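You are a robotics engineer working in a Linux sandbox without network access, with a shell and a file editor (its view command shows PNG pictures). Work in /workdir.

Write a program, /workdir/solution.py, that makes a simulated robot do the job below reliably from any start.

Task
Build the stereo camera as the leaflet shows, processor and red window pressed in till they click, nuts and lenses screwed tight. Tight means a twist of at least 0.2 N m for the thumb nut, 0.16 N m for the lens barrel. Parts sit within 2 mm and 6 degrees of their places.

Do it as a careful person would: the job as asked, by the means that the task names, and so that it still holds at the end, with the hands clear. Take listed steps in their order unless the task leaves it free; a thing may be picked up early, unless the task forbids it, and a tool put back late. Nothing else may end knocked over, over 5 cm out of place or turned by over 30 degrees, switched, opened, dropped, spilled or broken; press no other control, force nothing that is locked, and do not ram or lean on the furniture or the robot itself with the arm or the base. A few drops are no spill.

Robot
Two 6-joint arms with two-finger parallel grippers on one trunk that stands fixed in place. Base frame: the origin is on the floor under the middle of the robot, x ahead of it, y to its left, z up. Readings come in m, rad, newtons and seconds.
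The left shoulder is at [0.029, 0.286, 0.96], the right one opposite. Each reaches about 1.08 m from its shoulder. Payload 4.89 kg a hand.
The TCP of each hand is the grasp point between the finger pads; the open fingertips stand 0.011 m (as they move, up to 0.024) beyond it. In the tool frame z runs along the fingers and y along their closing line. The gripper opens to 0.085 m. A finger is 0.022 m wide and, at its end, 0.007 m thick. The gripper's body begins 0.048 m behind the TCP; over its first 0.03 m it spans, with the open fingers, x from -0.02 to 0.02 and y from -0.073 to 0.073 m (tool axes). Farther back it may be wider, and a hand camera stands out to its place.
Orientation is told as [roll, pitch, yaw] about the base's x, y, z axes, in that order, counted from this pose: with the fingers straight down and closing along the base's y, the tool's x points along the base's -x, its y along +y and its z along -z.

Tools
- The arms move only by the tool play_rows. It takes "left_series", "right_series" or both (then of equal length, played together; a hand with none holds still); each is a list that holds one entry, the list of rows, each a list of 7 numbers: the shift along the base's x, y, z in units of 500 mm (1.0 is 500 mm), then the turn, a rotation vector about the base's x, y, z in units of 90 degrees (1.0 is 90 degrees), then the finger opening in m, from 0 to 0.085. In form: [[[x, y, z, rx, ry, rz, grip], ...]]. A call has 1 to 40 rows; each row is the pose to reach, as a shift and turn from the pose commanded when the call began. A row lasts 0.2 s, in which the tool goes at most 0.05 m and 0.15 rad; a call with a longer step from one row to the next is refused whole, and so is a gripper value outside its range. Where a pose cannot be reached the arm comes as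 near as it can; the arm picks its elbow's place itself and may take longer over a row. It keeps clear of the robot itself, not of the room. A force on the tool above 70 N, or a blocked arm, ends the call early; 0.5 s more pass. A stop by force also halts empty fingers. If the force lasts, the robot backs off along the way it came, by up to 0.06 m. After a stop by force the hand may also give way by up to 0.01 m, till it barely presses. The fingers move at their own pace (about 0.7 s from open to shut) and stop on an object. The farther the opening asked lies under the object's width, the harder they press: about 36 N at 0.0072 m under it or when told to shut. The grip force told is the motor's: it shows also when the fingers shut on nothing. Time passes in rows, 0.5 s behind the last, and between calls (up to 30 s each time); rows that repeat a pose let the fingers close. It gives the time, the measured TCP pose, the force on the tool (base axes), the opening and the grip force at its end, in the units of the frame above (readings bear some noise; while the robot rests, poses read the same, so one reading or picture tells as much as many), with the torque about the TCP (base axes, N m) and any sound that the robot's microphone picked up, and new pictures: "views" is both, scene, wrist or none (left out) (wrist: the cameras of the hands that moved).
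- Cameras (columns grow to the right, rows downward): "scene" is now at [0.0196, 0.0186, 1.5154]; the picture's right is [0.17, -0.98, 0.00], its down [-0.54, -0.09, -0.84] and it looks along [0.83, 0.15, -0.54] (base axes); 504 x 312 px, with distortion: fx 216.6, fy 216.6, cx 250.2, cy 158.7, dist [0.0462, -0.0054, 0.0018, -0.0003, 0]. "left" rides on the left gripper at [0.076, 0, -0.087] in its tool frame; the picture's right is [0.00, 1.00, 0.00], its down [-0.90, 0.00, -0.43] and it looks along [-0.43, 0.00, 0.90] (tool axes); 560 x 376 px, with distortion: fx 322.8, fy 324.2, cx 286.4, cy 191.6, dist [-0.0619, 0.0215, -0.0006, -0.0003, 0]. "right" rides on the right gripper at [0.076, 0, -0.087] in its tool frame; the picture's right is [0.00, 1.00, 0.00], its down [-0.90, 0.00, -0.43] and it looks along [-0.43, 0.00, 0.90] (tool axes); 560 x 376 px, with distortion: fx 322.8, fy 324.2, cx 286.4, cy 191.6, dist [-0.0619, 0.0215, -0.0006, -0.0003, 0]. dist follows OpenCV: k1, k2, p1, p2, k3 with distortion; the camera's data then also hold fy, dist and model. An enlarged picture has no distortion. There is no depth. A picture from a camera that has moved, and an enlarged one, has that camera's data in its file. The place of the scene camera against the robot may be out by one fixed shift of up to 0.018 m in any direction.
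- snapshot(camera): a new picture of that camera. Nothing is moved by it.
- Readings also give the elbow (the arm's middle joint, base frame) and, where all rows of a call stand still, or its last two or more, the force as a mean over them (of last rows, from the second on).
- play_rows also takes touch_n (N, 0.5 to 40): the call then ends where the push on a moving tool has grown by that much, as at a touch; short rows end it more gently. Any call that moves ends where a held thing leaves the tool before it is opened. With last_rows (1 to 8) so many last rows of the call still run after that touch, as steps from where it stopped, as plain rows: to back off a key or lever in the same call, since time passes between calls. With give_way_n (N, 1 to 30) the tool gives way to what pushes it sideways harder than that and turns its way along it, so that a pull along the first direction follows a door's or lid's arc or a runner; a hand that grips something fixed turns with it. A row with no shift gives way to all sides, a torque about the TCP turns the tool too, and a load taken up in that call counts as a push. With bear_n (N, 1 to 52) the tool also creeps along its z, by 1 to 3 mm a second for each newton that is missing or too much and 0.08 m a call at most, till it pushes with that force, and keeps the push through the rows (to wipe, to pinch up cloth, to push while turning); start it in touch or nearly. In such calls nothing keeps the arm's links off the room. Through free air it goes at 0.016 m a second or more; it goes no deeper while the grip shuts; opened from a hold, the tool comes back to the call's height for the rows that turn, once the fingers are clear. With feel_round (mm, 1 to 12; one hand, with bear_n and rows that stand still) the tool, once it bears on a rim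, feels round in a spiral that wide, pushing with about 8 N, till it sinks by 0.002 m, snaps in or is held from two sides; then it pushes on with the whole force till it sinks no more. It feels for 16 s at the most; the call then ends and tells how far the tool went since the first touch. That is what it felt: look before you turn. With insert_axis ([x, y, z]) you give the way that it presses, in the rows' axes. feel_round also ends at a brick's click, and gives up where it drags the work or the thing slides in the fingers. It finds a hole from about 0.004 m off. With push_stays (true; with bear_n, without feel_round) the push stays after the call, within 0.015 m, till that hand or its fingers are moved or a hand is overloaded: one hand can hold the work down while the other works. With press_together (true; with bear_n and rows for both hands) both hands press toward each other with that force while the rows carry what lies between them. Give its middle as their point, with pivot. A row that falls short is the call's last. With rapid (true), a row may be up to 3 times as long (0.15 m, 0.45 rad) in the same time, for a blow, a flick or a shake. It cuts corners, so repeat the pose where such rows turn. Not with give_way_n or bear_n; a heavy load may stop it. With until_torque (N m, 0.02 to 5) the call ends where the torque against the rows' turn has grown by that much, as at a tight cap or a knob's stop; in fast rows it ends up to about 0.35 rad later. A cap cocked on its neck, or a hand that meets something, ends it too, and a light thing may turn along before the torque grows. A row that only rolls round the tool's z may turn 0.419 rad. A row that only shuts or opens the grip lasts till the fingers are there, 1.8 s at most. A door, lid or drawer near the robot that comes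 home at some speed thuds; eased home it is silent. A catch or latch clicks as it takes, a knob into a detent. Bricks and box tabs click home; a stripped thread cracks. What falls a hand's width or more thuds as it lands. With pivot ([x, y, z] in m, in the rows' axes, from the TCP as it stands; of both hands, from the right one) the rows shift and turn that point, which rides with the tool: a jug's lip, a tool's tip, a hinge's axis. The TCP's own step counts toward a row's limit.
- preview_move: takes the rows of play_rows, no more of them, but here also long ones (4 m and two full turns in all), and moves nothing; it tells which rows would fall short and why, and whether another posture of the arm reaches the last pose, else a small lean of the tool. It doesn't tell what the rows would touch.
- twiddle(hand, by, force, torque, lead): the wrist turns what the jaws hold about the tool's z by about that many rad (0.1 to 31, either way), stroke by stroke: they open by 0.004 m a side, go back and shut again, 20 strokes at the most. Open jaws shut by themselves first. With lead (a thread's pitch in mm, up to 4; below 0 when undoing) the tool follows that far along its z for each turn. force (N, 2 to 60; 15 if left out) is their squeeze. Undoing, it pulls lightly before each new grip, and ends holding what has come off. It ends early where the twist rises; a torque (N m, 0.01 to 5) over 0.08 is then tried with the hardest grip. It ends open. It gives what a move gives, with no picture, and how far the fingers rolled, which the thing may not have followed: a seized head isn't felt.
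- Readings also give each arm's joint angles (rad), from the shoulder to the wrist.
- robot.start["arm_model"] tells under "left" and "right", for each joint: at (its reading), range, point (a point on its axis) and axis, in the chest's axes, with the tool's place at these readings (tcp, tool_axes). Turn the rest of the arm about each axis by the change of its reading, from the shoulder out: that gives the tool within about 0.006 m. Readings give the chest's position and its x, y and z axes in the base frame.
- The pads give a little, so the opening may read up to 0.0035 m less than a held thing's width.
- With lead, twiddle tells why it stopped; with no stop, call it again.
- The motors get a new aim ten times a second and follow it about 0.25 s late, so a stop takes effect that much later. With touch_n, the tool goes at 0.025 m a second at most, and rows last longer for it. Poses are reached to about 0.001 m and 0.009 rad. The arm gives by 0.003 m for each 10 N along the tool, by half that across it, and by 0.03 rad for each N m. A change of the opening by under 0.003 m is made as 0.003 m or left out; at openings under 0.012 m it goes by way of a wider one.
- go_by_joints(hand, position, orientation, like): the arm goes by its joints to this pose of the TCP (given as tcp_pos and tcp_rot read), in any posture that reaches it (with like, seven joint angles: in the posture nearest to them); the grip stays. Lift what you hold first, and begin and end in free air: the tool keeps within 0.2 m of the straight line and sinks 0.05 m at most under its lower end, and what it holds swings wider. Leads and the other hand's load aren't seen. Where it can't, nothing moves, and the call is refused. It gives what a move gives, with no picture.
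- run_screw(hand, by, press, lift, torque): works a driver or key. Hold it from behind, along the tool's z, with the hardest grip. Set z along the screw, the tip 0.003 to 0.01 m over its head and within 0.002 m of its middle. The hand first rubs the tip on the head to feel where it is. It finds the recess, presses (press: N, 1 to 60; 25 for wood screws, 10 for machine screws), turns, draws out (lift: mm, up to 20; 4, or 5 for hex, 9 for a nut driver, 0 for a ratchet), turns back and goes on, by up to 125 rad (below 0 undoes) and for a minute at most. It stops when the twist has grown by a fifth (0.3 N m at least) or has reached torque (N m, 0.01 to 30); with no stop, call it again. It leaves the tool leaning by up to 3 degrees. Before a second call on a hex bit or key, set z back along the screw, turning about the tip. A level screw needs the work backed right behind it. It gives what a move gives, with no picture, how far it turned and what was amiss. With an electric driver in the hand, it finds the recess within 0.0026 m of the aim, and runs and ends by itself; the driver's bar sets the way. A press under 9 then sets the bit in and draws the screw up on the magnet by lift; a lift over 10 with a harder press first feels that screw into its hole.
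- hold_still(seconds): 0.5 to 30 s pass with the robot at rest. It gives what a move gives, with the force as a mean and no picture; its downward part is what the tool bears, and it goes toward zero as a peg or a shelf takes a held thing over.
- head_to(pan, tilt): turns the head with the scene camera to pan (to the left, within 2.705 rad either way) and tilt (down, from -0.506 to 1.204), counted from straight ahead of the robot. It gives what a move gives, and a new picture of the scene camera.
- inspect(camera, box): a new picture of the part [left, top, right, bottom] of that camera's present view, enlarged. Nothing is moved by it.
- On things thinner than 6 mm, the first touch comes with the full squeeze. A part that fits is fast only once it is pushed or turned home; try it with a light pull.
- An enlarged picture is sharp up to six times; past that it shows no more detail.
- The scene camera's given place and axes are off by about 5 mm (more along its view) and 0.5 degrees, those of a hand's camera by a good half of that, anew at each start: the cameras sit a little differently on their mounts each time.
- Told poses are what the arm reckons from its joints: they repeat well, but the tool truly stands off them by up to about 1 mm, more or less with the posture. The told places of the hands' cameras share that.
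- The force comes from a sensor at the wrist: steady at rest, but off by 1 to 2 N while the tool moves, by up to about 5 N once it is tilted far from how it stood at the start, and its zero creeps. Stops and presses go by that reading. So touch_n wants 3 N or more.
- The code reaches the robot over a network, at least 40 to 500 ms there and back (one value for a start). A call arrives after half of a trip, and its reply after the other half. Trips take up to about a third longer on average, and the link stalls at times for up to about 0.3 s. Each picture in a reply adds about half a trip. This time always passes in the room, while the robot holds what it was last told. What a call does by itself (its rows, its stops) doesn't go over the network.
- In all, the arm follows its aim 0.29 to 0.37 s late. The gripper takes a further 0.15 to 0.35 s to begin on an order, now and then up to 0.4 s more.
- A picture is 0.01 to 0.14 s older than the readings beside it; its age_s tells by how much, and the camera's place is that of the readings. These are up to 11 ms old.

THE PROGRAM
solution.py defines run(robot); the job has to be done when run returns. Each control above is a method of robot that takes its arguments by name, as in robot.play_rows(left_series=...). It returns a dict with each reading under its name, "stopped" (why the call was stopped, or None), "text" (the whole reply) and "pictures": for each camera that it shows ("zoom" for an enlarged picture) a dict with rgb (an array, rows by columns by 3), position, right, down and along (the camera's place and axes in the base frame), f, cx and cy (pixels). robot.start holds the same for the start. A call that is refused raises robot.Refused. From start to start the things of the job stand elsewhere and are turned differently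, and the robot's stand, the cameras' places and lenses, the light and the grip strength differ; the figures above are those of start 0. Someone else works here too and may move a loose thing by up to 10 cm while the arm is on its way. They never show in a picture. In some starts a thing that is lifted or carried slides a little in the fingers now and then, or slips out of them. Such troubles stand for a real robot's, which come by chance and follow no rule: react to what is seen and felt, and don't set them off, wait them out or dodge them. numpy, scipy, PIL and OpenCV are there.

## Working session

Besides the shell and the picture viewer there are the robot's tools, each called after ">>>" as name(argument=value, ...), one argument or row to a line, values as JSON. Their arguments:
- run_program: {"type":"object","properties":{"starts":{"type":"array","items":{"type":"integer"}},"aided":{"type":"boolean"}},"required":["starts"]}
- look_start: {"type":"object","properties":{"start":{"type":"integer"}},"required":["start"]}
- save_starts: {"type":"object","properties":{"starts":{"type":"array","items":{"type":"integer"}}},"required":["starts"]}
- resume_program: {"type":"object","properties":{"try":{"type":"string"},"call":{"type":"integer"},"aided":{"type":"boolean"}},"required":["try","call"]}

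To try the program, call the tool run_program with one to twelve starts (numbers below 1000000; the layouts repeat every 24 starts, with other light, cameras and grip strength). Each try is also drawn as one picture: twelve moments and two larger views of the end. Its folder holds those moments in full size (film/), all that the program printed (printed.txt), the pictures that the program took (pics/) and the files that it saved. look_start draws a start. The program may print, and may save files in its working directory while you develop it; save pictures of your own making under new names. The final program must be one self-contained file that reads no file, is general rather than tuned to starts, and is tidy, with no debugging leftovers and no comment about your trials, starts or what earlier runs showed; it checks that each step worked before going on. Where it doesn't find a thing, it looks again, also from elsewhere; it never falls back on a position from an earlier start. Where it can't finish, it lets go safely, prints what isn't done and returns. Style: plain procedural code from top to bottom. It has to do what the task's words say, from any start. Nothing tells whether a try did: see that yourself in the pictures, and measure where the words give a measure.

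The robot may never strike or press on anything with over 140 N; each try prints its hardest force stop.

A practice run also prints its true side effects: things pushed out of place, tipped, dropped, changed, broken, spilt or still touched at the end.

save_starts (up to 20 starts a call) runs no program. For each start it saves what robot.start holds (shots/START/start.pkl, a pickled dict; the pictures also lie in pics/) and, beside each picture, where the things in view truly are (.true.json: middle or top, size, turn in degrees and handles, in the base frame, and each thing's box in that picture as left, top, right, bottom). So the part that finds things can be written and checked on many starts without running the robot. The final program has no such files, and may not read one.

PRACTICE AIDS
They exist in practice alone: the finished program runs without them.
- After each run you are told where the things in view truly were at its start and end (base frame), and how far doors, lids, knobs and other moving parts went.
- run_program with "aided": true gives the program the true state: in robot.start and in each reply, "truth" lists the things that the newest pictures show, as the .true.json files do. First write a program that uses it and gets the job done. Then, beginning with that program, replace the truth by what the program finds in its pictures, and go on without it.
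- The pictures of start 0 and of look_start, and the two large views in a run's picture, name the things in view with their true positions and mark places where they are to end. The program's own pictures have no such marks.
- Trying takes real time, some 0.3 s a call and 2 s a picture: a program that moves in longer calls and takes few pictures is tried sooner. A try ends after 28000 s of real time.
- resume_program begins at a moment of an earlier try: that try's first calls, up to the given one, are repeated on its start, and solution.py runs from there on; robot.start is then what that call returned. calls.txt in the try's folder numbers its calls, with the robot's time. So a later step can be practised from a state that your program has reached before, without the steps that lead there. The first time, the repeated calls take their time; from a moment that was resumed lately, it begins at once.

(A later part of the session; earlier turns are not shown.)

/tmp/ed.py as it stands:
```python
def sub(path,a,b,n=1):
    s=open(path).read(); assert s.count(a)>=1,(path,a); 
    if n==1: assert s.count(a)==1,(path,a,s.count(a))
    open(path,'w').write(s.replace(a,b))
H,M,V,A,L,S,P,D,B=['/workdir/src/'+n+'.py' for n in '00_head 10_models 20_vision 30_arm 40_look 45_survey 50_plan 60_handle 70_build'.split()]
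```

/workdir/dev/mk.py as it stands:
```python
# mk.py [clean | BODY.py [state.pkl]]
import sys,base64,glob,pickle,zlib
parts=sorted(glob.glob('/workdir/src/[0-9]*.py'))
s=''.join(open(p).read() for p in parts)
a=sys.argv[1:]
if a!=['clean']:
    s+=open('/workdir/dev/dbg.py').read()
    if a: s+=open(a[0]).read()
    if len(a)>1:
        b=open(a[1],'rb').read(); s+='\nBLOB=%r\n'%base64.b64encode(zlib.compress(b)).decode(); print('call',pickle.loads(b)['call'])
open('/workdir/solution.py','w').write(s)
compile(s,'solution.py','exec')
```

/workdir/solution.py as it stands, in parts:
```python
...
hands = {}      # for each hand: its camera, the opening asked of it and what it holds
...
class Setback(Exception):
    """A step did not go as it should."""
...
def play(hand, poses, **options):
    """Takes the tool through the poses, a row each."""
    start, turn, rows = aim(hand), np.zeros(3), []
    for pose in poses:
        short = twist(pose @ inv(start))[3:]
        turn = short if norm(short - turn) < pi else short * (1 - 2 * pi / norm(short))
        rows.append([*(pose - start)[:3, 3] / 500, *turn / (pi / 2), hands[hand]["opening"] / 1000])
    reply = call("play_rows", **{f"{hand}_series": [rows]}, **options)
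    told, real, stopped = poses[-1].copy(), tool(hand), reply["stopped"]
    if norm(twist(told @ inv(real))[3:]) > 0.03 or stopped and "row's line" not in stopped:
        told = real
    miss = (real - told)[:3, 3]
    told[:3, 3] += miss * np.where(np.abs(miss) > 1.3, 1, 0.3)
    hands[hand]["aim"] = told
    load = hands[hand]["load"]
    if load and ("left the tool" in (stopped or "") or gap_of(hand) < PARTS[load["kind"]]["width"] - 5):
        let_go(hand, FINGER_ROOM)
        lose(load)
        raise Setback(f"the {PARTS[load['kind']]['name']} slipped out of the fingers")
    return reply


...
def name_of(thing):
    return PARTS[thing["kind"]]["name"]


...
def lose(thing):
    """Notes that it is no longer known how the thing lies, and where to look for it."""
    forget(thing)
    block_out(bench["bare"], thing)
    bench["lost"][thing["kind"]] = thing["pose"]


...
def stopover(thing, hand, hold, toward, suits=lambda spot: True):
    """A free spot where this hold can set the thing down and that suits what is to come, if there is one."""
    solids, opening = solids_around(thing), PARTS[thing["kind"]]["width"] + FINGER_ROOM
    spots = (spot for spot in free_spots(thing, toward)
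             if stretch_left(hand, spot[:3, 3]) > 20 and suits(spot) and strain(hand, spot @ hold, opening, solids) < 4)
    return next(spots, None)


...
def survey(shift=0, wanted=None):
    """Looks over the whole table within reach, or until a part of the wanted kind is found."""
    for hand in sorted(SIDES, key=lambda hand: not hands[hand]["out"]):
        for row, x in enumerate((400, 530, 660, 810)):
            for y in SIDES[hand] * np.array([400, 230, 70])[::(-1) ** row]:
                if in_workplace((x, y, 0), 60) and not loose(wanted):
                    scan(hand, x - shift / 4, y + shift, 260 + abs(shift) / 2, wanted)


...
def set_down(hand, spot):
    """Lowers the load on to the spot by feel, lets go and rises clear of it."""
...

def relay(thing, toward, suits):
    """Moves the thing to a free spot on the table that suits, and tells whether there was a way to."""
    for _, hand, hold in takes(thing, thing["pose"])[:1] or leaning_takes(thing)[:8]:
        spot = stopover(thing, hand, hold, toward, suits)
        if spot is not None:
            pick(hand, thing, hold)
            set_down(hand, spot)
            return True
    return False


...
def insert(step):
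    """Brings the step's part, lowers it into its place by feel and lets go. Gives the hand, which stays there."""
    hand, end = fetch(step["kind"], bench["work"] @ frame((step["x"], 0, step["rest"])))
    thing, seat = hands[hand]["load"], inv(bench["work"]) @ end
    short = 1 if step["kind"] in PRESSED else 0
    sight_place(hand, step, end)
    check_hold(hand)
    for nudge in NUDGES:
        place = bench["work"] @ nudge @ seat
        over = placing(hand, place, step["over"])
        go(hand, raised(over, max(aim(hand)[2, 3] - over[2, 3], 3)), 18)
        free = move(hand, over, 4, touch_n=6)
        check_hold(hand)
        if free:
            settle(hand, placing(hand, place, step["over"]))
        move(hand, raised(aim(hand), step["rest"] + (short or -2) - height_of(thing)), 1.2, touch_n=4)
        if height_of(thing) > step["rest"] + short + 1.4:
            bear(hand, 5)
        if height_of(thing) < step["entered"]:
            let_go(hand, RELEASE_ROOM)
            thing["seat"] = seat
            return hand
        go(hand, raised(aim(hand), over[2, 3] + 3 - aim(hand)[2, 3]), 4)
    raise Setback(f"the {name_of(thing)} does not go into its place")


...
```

```bash
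cd /workdir; for s in 14 15 38; do grep -h "table\|calibrate\|look_around\|found\|>>>\|odd\|set_down\|cpu" runs/052_start$s/trace.txt | cut -c1-150 | sed 's/array//g; s/np.float64//g' | head -32; echo; done
```

```text
[   1 c2] table [242.65 -13.5 ] -43.92005538940429
[   7 c6] calibrate left 1.00 [ 0.39  0.72  6.36  2.69 -1.66 -5.95]
[  13 c10] calibrate right 1.00 [ 0.19  0.85 -5.83  0.46 -4.58 -0.74]
[  16 c11] look_around ('right', ([ 400.1, -229.8, 1000.4]))
[  20 c15] look_around ('right', ([399.9, -70.3, 999.9]))
[  20 c18]    odd [[545.0, 202.0]]
[  23 c19] look_around ('right', ([530.3, -69.8, 999.8]))
[  27 c24] look_around ('right', ([ 530.5, -230.2, 1000. ]))
[  30 c26] look_around ('right', ([ 609. , -180.9, 1000.1]))
[  32 c28] look_around ('right', ([ 660.1,  -69.7, 1000. ]))
[  36 c32] look_around ('right', ([760.9, -22.5, 999.7]))
[  44 c37] look_around ('left', ([ 399.7,  230.1, 1000. ]))
[  47 c40] look_around ('left', ([399.9,  70. , 999.9]))
[  49 c42] look_around ('left', ([ 529.9,   70.2, 1000.1]))
[  52 c44] look_around ('left', ([ 530.2,  230.5, 1000.1]))
[  55 c47] look_around ('left', ([ 659.7,  399.8, 1000.1]))
[  59 c52] look_around ('left', ([659.8, 229.4, 999.6]))
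[  61 c54] look_around ('left', ([659.9,  69.7, 999.8]))
[  64 c56] look_around ('left', ([ 810.7,   70.1, 1000.2]))
[  66 c58] look_around ('left', ([ 809.9,  229.9, 1000. ]))
[  69 c60] look_around ('left', ([810.1, 400. , 999.6]))
[  69 c61] found 13 [('board', 685, 60), ('board', 1044, 221), ('cover', 873, 79), ('filter', 655, 282), ('filter', 716, 191), ('lens', 454, -72), ('l
[  79 c68] set_down ('left', ([820., 220.]), '53')
[ 224 c162] set_down ('left', ([740., 280.]), '123')
[1004 c592] >>> The stereo camera is built.
[1004 c592] cpu 32

[   1 c2] table [ 558.   -432.11] 0.061735983937981465
[   6 c6] calibrate left 0.93 [-0.3  -0.98  3.58  6.54 -0.8   1.11]
[   9 c9] calibrate left 1.00 [ 0.46 -0.2   0.04 -2.5  -2.55  2.67]
[  16 c13] calibrate right 0.92 [ 1.52  1.44 -7.24  0.67  0.44 -2.44]
[  19 c16] calibrate right 1.00 [ 0.01  0.06 -0.03  0.64 -0.12  0.07]
[  22 c17] look_around ('right', ([ 530.5,  -70. , 1000. ]))
[  22 c24]    odd [[713.0, 243.0], [777.0, -53.0]]
[  28 c25] look_around ('right', ([ 529.8, -230.4,  999.6]))
[  32 c30] look_around ('right', ([ 529.6, -399.9, 1000. ]))
[  34 c32] look_around ('right', ([ 660.6, -400. ,  999.6]))
[  37 c34] look_around ('right', ([ 659.9, -229.9, 1000. ]))
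[  40 c38] look_around ('right', ([ 660.1,  -69.9, 1000.4]))
[  43 c41] look_around ('right', ([ 810.4,  -70. , 1000. ]))
[  46 c43] look_around ('right', ([ 809.8, -230.1,  999.9]))
[  48 c45] look_around ('right', ([ 810.2, -399.9, 1000. ]))
[  55 c48] look_around ('left', ([ 529.9,   70.5, 1000.2]))
[  58 c51] look_around ('left', ([ 530.1,  229.8, 1000.1]))
[  62 c55] look_around ('left', ([529.7, 400.1, 999.8]))
[  65 c58] look_around ('left', ([ 660.4,  400.2, 1000.1]))
[  67 c60] look_around ('left', ([ 660.3,  229.7, 1000.1]))
[  71 c63] look_around ('left', ([ 659.3,   69.9, 1000. ]))
[  73 c65] look_around ('left', ([809.8,  70.1, 999.9]))
[  76 c67] look_around ('left', ([ 810.2,  229.9, 1000. ]))
[  78 c69] look_around ('left', ([810. , 400. , 999.9]))
[  78 c70] found 13 [('board', 780, 38), ('board', 823, 154), ('cover', 920, 209), ('filter', 699, 80), ('filter', 818, -67), ('lens', 654, -154), ('l
[  93 c78] set_down ('right', ([ 780., -140.]), '-31')
[1132 c629] >>> The stereo camera is built.
[1132 c629] cpu 33

[   1 c2] table [240.55  -7.62] -45.292419433593736
[   6 c6] calibrate left 0.98 [-0.45  2.17 -2.48  1.06 -0.77 -0.35]
[  13 c10] calibrate right 1.00 [-0.55  1.47 -4.85  6.83 -1.38 -3.22]
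[  16 c11] look_around ('right', ([ 400.2, -230.8,  999.4]))
[  20 c15] look_around ('right', ([ 400. ,  -69.6, 1000.3]))
[  20 c18]    odd [[547.0, 204.0]]
[  23 c19] look_around ('right', ([530.3, -70.1, 999.6]))
[  27 c24] look_around ('right', ([ 529.7, -230.5,  999.8]))
[  29 c26] look_around ('right', ([ 608.3, -177.4, 1000.4]))
[  32 c28] look_around ('right', ([ 659.4,  -70. , 1000.5]))
[  35 c32] look_around ('right', ([ 764.7,  -24.2, 1000. ]))
[  44 c38] look_around ('left', ([400.1, 229.8, 999.9]))
[  47 c41] look_around ('left', ([400.1,  69.9, 999.9]))
[  50 c43] look_around ('left', ([ 530.2,   70.4, 1000.3]))
[  52 c45] look_around ('left', ([529.7, 229.8, 999.6]))
[  56 c49] look_around ('left', ([ 660.2,  400.4, 1000.2]))
[  60 c53] look_around ('left', ([ 660.2,  229.9, 1000. ]))
[  62 c55] look_around ('left', ([659.9,  70. , 999.8]))
[  65 c57] look_around ('left', ([809.7,  70.6, 999.5]))
[  67 c59] look_around ('left', ([809.5, 230.1, 999.6]))
[  70 c61] look_around ('left', ([810.4, 400.4, 999.7]))
[  70 c62] found 13 [('board', 687, 60), ('board', 1041, 221), ('cover', 876, 79), ('filter', 653, 281), ('filter', 717, 191), ('lens', 455, -73), ('l
[  80 c69] set_down ('left', ([820., 220.]), '53')
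[ 228 c161] set_down ('left', ([740., 280.]), '123')
[1098 c618] >>> The stereo camera is built.
[1098 c618] cpu 32
```

View /workdir/runs/052_start14/film.png

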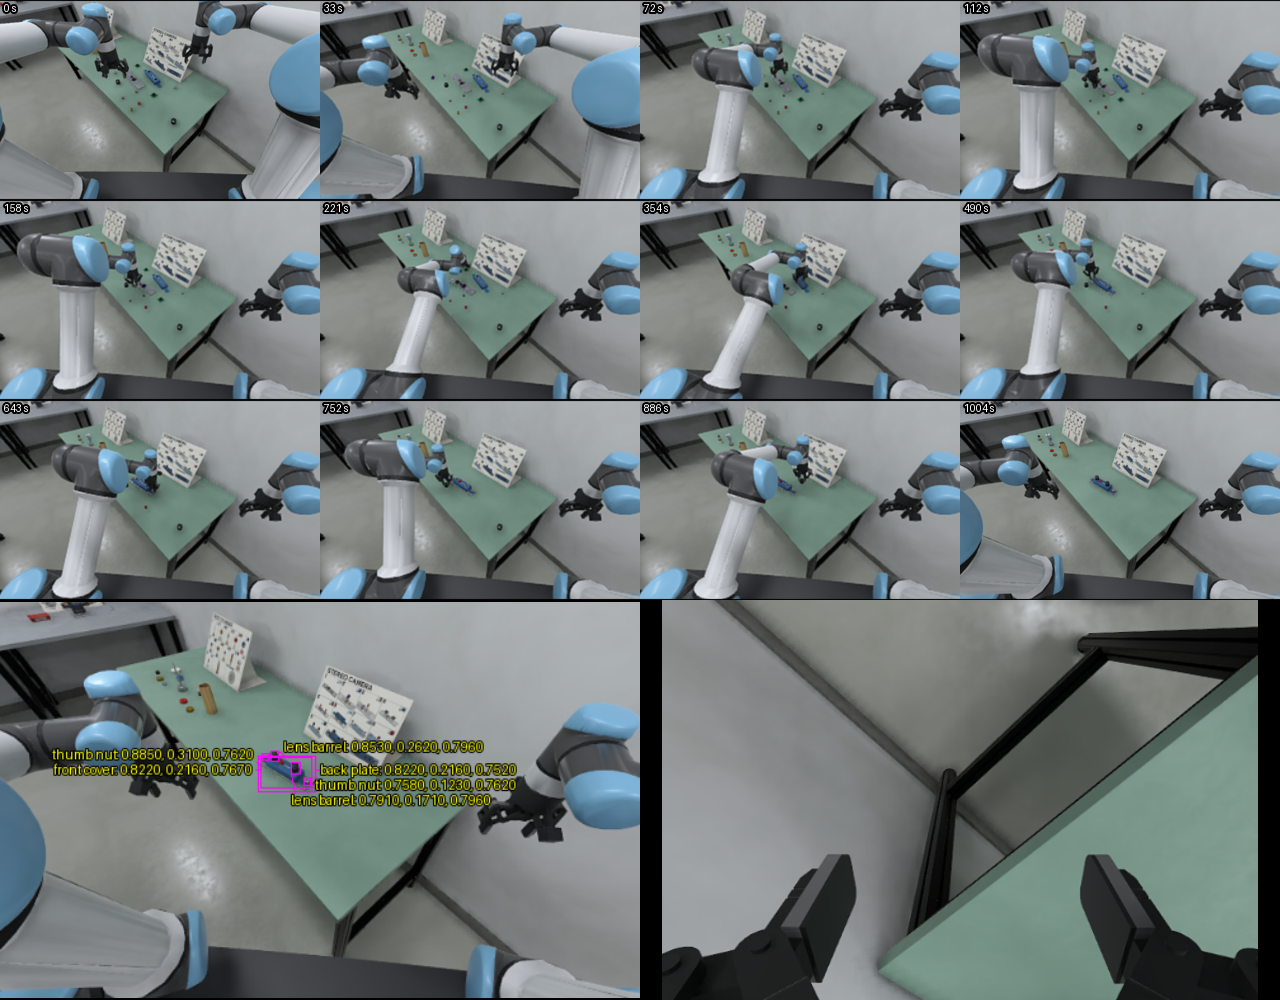

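```bash
cd /workdir; python3 - <<'E'
exec(open('/tmp/ed.py').read())
sub(P,"enumerate((400, 530, 660, 810))","enumerate((810, 660, 530, 400))")
sub(D,'''def relay(thing, toward, suits):
''','''def set_aside(hand):
    load = hands[hand]["load"]
    spot = stopover(load, hand, inv(hands[hand]["in_hand"]), load["pose"][:3, 3])
    if spot is None:
        raise Setback(f"there is no room to put the {name_of(load)} down")
    set_down(hand, spot)


def relay(thing, toward, suits):
''')
sub(B,'''        load = hands[hand]["load"]
        if load:
            spot = stopover(load, hand, inv(hands[hand]["in_hand"]), load["pose"][:3, 3])
            if spot is None:
                raise Setback(f"there is no room to put the {name_of(load)} down")
            set_down(hand, spot)
''','''        if hands[hand]["load"]:
            set_aside(hand)
''')
sub(B,'''    raise Setback(f"the {name_of(thing)} does not go into its place")
''','''    set_aside(hand)
    lose(thing)
    raise Setback(f"the {name_of(thing)} does not go into its place")
''')
E
python3 dev/mk.py clean; cp solution.py dev/solution_v2.py; awk 'length>120' solution.py; python3 -m pyflakes solution.py 2>&1 | head
```

```text
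python3.13: No module named pyflakes
```

>>> run_program(
  starts=[18,19,20,21,22,23],
)

```text
start 18: the program ran to its end; ended at 1121 s after 593 calls; force stops 0; side effects: none; picture: runs/053_start18/film.png
truly, at the start (base frame, m): back plate middle [0.806, 0.006, 0.752], turned 91.0 degrees; sensor board middle [0.667, 0.11, 0.747], turned 135.0 degrees; filter cell middle [0.856, 0.33, 0.747], turned 18.0 degrees; sensor board middle [0.854, -0.178, 0.747], turned -109.0 degrees; filter cell middle [0.841, -0.384, 0.747], turned -14.0 degrees; dot projector middle [0.875, -0.078, 0.752], turned 98.0 degrees; front cover middle [0.936, 0.092, 0.757], turned 64.0 degrees; processor module middle [0.716, 0.337, 0.749], turned -169.0 degrees; thumb nut middle [0.788, 0.184, 0.747], turned 92.0 degrees; thumb nut middle [0.735, -0.253, 0.747], turned -94.0 degrees; projector window middle [0.706, -0.44, 0.748], turned -26.0 degrees; lens barrel middle [0.714, 0.226, 0.756], turned -20.0 degrees; lens barrel middle [0.786, -0.256, 0.756], turned -180.0 degrees
truly, at the end (base frame, m): back plate middle [0.805, 0.007, 0.752], turned 90.0 degrees; sensor board middle [0.805, 0.062, 0.759], turned 90.0 degrees; filter cell middle [0.805, 0.062, 0.768], turned -26.0 degrees; sensor board middle [0.805, -0.048, 0.759], turned -90.0 degrees; front cover middle [0.805, 0.007, 0.767], turned 90.0 degrees; processor module middle [0.805, -0.012, 0.762], turned -90.0 degrees; thumb nut middle [0.805, 0.12, 0.762], turned 20.0 degrees; thumb nut middle [0.805, -0.106, 0.762], turned -112.0 degrees; projector window middle [0.805, 0.025, 0.786], turned 64.0 degrees; lens barrel middle [0.805, 0.062, 0.796], turned -28.0 degrees; lens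 barrel middle [0.805, -0.048, 0.796], turned -157.0 degrees; wooden sleeve middle [0.815, 0.645, 0.808], turned -90.0 degrees
The stereo camera is built.

start 19: the program ran to its end; ended at 1562 s after 758 calls; force stops 0; side effects: none; picture: runs/053_start19/film.png
truly, at the start (base frame, m): back plate middle [0.832, 0.088, 0.752], turned -89.0 degrees; sensor board middle [0.808, 0.283, 0.747], turned -163.0 degrees; filter cell middle [0.66, 0.17, 0.747], turned -178.0 degrees; sensor board middle [0.756, -0.246, 0.747], turned 143.0 degrees; filter cell middle [0.943, -0.094, 0.747], turned -163.0 degrees; dot projector middle [0.713, -0.042, 0.752], turned 166.0 degrees; front cover middle [0.932, 0.151, 0.757], turned -92.0 degrees; processor module middle [0.706, 0.393, 0.749], turned -142.0 degrees; thumb nut middle [0.685, 0.111, 0.747], turned 117.0 degrees; projector window middle [0.95, -0.211, 0.748], turned -119.0 degrees; lens barrel middle [0.646, 0.424, 0.756], turned 68.0 degrees; lens barrel middle [0.786, -0.099, 0.756], turned 10.0 degrees
truly, at the end (base frame, m): back plate middle [0.833, 0.085, 0.752], turned -90.0 degrees; sensor board middle [0.834, 0.03, 0.759], turned 90.0 degrees; filter cell middle [0.834, 0.031, 0.768], turned 150.0 degrees; filter cell middle [0.833, 0.14, 0.768], turned -163.0 degrees; dot projector middle [0.833, 0.067, 0.762], turned 106.0 degrees; front cover middle [0.833, 0.084, 0.767], turned -90.0 degrees; processor module middle [0.833, 0.104, 0.762], turned -90.0 degrees; thumb nut middle [0.832, 0.198, 0.762], turned -75.0 degrees; thumb nut middle [0.833, -0.028, 0.762], turned 124.0 degrees; projector window middle [0.834, 0.066, 0.786], turned -164.0 degrees; lens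 barrel middle [0.834, 0.029, 0.796], turned 45.0 degrees; lens barrel middle [0.833, 0.139, 0.796], turned 34.0 degrees
Setback: the sensor board slipped out of the fingers
Setback: the sensor board slipped out of the fingers
Setback: the sensor board has slid in the fingers
Setback: the sensor board slipped out of the fingers
Setback: the sensor board is not where it was
Setback: the lens barrel has slid in the fingers
The stereo camera is built.

start 20: the program ran to its end; ended at 1197 s after 617 calls; force stops 0; side effects: none; picture: runs/053_start20/film.png
truly, at the start (base frame, m): back plate middle [0.784, -0.061, 0.752], turned 92.0 degrees; sensor board middle [0.671, -0.066, 0.747], turned -134.0 degrees; filter cell middle [0.998, 0.198, 0.747], turned -41.0 degrees; sensor board middle [0.835, -0.262, 0.747], turned 149.0 degrees; filter cell middle [0.718, 0.014, 0.747], turned 16.0 degrees; dot projector middle [0.812, -0.404, 0.752], turned 59.0 degrees; front cover middle [0.911, 0.07, 0.757], turned -92.0 degrees; processor module middle [0.713, 0.233, 0.749], turned 134.0 degrees; thumb nut middle [0.863, 0.39, 0.747], turned -162.0 degrees; thumb nut middle [0.661, -0.142, 0.747], turned 70.0 degrees; projector window middle [0.664, -0.212, 0.748], turned 59.0 degrees; lens barrel middle [0.682, 0.418, 0.756], turned 34.0 degrees; lens barrel middle [0.866, -0.118, 0.756], turned 51.0 degrees
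truly, at the end (base frame, m): back plate middle [0.783, -0.061, 0.752], turned 90.0 degrees; sensor board middle [0.783, -0.115, 0.759], turned -90.0 degrees; filter cell middle [0.783, -0.115, 0.768], turned -56.0 degrees; sensor board middle [0.783, -0.005, 0.759], turned 90.0 degrees; filter cell middle [0.783, -0.005, 0.768], turned -13.0 degrees; front cover middle [0.783, -0.061, 0.767], turned 90.0 degrees; processor module middle [0.783, -0.08, 0.762], turned 91.0 degrees; thumb nut middle [0.783, -0.174, 0.762], turned 150.0 degrees; thumb nut middle [0.782, 0.052, 0.762], turned 18.0 degrees; projector window middle [0.783, -0.043, 0.786], turned 121.0 degrees; lens barrel middle [0.783, -0.006, 0.796], turned 6.0 degrees; lens barrel middle [0.784, -0.116, 0.796], turned 58.0 degrees
Setback: the sensor board is not where it was
The stereo camera is built.

start 21: the program ran to its end; ended at 1350 s after 720 calls; force stops 0; side effects: none; picture: runs/053_start21/film.png
truly, at the start (base frame, m): back plate middle [0.795, 0.045, 0.752], turned -90.0 degrees; sensor board middle [0.85, 0.24, 0.747], turned -21.0 degrees; filter cell middle [0.709, -0.063, 0.747], turned 110.0 degrees; sensor board middle [0.688, 0.031, 0.747], turned -179.0 degrees; filter cell middle [0.714, 0.185, 0.747], turned 158.0 degrees; dot projector middle [0.737, 0.084, 0.752], turned -47.0 degrees; front cover middle [0.925, -0.114, 0.757], turned -108.0 degrees; processor module middle [0.647, -0.042, 0.749], turned 89.0 degrees; thumb nut middle [0.841, 0.375, 0.747], turned 73.0 degrees; thumb nut middle [0.702, -0.16, 0.747], turned -133.0 degrees; projector window middle [0.74, -0.221, 0.748], turned -173.0 degrees; lens barrel middle [0.931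, 0.06, 0.756], turned -151.0 degrees; lens barrel middle [0.732, -0.374, 0.756], turned 132.0 degrees
truly, at the end (base frame, m): back plate middle [0.799, 0.045, 0.752], turned -100.0 degrees; sensor board middle [0.79, -0.01, 0.759], turned -100.0 degrees; filter cell middle [0.809, 0.098, 0.768], turned 106.0 degrees; sensor board middle [0.809, 0.098, 0.759], turned 80.0 degrees; filter cell middle [0.79, -0.01, 0.768], turned 118.0 degrees; dot projector middle [0.796, 0.027, 0.762], turned 153.0 degrees; front cover middle [0.8, 0.045, 0.767], turned -100.0 degrees; processor module middle [0.802, 0.063, 0.762], turned 80.0 degrees; thumb nut middle [0.818, 0.156, 0.762], turned 47.0 degrees; thumb nut middle [0.78, -0.067, 0.762], turned -80.0 degrees; projector window middle [0.796, 0.027, 0.786], turned -122.0 degrees; lens barrel middle [0.809, 0.099, 0.796], turned -155.0 degrees; lens barrel middle [0.79, -0.009, 0.796], turned 143.0 degrees
Setback: the dot projector has slid in the fingers
Setback: the filter cell slipped out of the fingers
Setback: the front cover slipped out of the fingers
Setback: the front cover slipped out of the fingers
Setback: the thumb nut slipped out of the fingers
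The stereo camera is built.

start 22: the program ran to its end; ended at 1124 s after 609 calls; force stops 0; side effects: none; picture: runs/053_start22/film.png
truly, at the start (base frame, m): back plate middle [0.795, 0.005, 0.752], turned -89.0 degrees; sensor board middle [0.74, 0.362, 0.747], turned 25.0 degrees; filter cell middle [0.733, 0.19, 0.747], turned 138.0 degrees; sensor board middle [0.891, -0.144, 0.747], turned 77.0 degrees; filter cell middle [0.647, 0.181, 0.747], turned 82.0 degrees; dot projector middle [0.885, -0.201, 0.752], turned -161.0 degrees; front cover middle [0.899, 0.062, 0.757], turned 86.0 degrees; processor module middle [0.822, 0.35, 0.749], turned -28.0 degrees; thumb nut middle [1.004, 0.087, 0.747], turned 22.0 degrees; thumb nut middle [0.975, -0.104, 0.747], turned -179.0 degrees; projector window middle [0.833, -0.359, 0.748], turned -168.0 degrees; lens barrel middle [0.724, 0.092, 0.756], turned -35.0 degrees; lens barrel middle [0.698, -0.132, 0.756], turned -149.0 degrees
truly, at the end (base frame, m): back plate middle [0.793, 0.003, 0.752], turned -92.0 degrees; sensor board middle [0.791, -0.052, 0.759], turned -92.0 degrees; filter cell middle [0.794, 0.058, 0.768], turned 136.0 degrees; sensor board middle [0.795, 0.058, 0.759], turned 88.0 degrees; filter cell middle [0.791, -0.052, 0.768], turned 50.0 degrees; dot projector middle [0.792, -0.015, 0.762], turned -105.0 degrees; front cover middle [0.793, 0.003, 0.767], turned -92.0 degrees; processor module middle [0.793, 0.022, 0.762], turned -92.0 degrees; thumb nut middle [0.796, 0.116, 0.762], turned -41.0 degrees; thumb nut middle [0.789, -0.11, 0.762], turned -157.0 degrees; projector window middle [0.792, -0.015, 0.786], turned -95.0 degrees; lens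 barrel middle [0.795, 0.058, 0.796], turned -26.0 degrees; lens barrel middle [0.791, -0.052, 0.796], turned -145.0 degrees; wooden sleeve middle [0.815, 0.645, 0.808], turned -90.0 degrees
Setback: the lens barrel is not where it was
The stereo camera is built.

start 23: the program ran to its end; ended at 1444 s after 726 calls; force stops 0; side effects: none; picture: runs/053_start23/film.png
truly, at the start (base frame, m): back plate middle [0.847, 0.175, 0.752], turned -107.0 degrees; sensor board middle [0.653, 0.348, 0.747], turned 108.0 degrees; filter cell middle [0.682, 0.217, 0.747], turned 73.0 degrees; sensor board middle [0.686, -0.003, 0.747], turned -52.0 degrees; filter cell middle [0.883, -0.125, 0.747], turned 129.0 degrees; dot projector middle [0.626, -0.053, 0.752], turned -143.0 degrees; front cover middle [0.96, 0.078, 0.757], turned -89.0 degrees; processor module middle [0.955, 0.246, 0.749], turned -67.0 degrees; thumb nut middle [0.968, 0.356, 0.747], turned 62.0 degrees; thumb nut middle [0.635, 0.211, 0.747], turned -68.0 degrees; projector window middle [0.686, 0.079, 0.748], turned 30.0 degrees; lens barrel middle [0.736, 0.415, 0.756], turned -144.0 degrees; lens barrel middle [0.932, -0.112, 0.756], turned 89.0 degrees
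truly, at the end (base frame, m): back plate middle [0.848, 0.174, 0.752], turned -111.0 degrees; sensor board middle [0.868, 0.226, 0.759], turned 69.0 degrees; filter cell middle [0.83, 0.123, 0.768], turned 68.0 degrees; sensor board middle [0.829, 0.123, 0.759], turned -111.0 degrees; front cover middle [0.849, 0.174, 0.767], turned -111.0 degrees; processor module middle [0.855, 0.192, 0.762], turned -111.0 degrees; thumb nut middle [0.888, 0.28, 0.762], turned 85.0 degrees; thumb nut middle [0.808, 0.069, 0.762], turned -138.0 degrees; projector window middle [0.842, 0.157, 0.786], turned 90.0 degrees; lens barrel middle [0.829, 0.122, 0.796], turned -159.0 degrees; lens barrel middle [0.868, 0.225, 0.796], turned 104.0 degrees
Setback: the thumb nut slipped out of the fingers
Setback: the lens barrel slipped out of the fingers
The stereo camera is built.
```

```bash
cd /workdir; ls runs/053_start19 runs/053_start19/film | head -30; grep -l crack runs/*/trace.txt | head; cat dev/tight.py | head -30; tail -3 runs/053_start19/calls.txt
```

```text
runs/053_start19:
calls.txt
film
film.png
pics
printed.txt
solution.py

runs/053_start19/film:
00_0s.png
01_44s.png
02_88s.png
03_150s.png
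04_241s.png
05_361s.png
06_568s.png
07_746s.png
08_925s.png
09_1141s.png
10_1336s.png
11_1562s.png
import glob,re,sys,ast,numpy as np
for r in sorted(sum((glob.glob('runs/%s_*'%a) for a in sys.argv[1:]),[])):
    L=open(r+'/trace.txt').read().splitlines(); out=[]; cur=None; flags=''; land=None; g=0; zs=[]
    for i,l in enumerate(L):
        m=re.search(r"confirm \('(nut|lens)', ([\d.]+)\)",l)
        if m: cur=m.groups()
        m=re.search(r"until_torque': (0\.\d+).*bear_n.* p \[.* ([\d.]+) *\] F.*gap [\d.]+/(\d+) (row)?",l)
        if m: flags+='T' if m[4] else '-'; g=m[3]; zs.append(round(float(m[2])))
        m=re.search(r"see \d+ (nut|lens) .* at \[ *([-\d.]+) +([-\d.]+)",l)
        if m: at=np.array([float(m[2]),float(m[3])])
        if cur and '   truth' in l:
            T=ast.literal_eval(l.split('truth ')[1]); nm={'nut':'thumb nut','lens':'lens barr'}[cur[0]]
            n=[t for t in T if t[0]==nm and np.hypot(*(at-t[1:3]))<8]; p=[t for t in T if t[0]=='back plat']
            if n and p:
                rel=n[0][4]-p[0][4]
                if cur[1] in('21.3','42.5'): land=rel; flags=''; zs=[]
                elif land is not None: out.append('%s %4d %-3s %s'%(cur[0],(land-rel+180)%360-180,flags,zs if cur[0]=='nut' else ''))
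            cur=None
    print(r[5:],'g',g,' | '.join(out))
756 1556.2 s inspect
757 1560.4 s play_rows
758 1561.7 s play_rows
```

View /workdir/runs/053_start21/film.png

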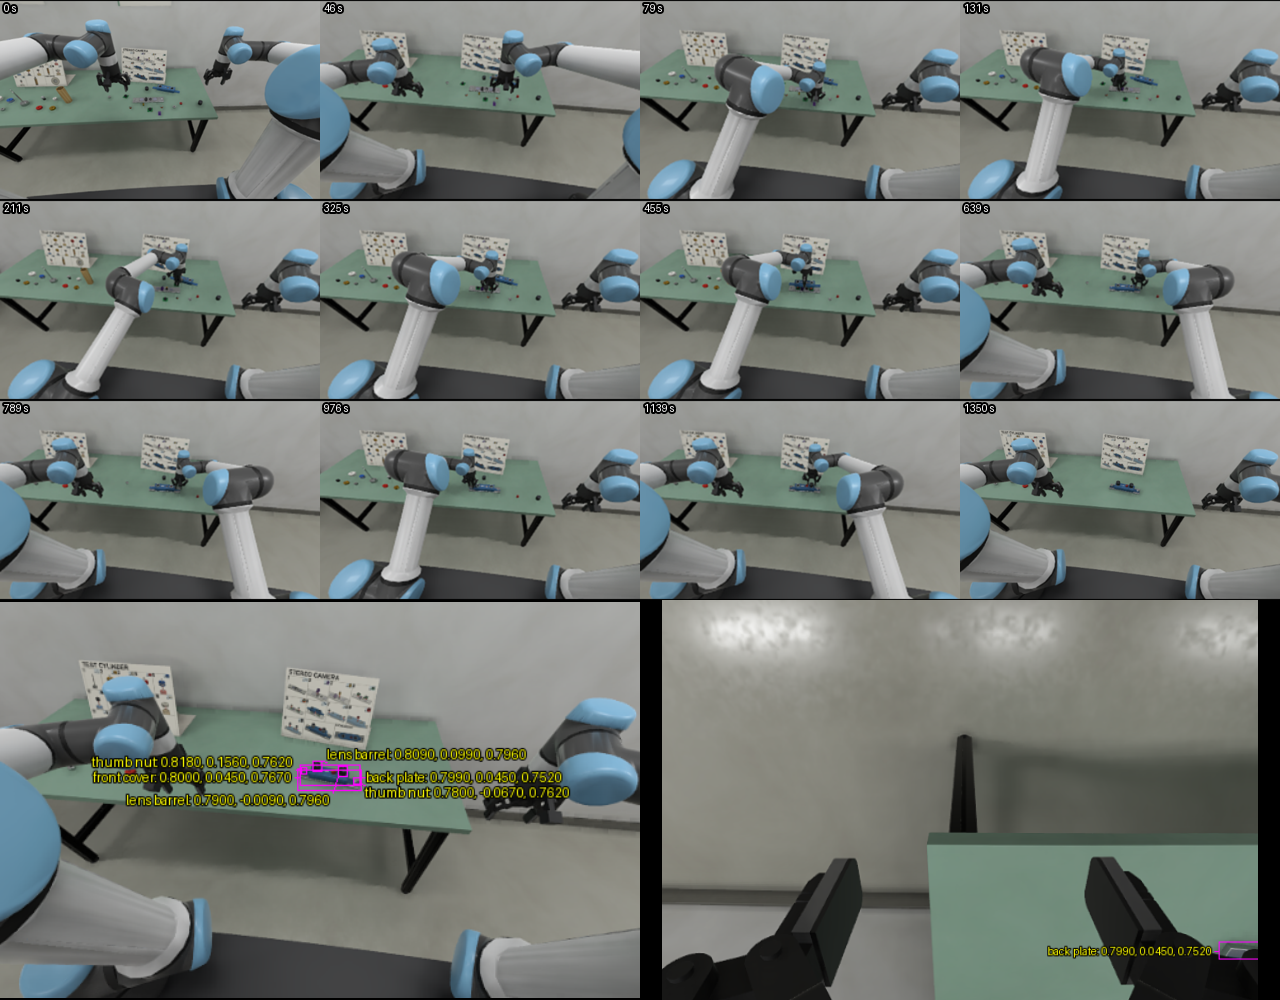

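```bash
cd /workdir; python3 dev/mk.py
```

```text
(no output)
```

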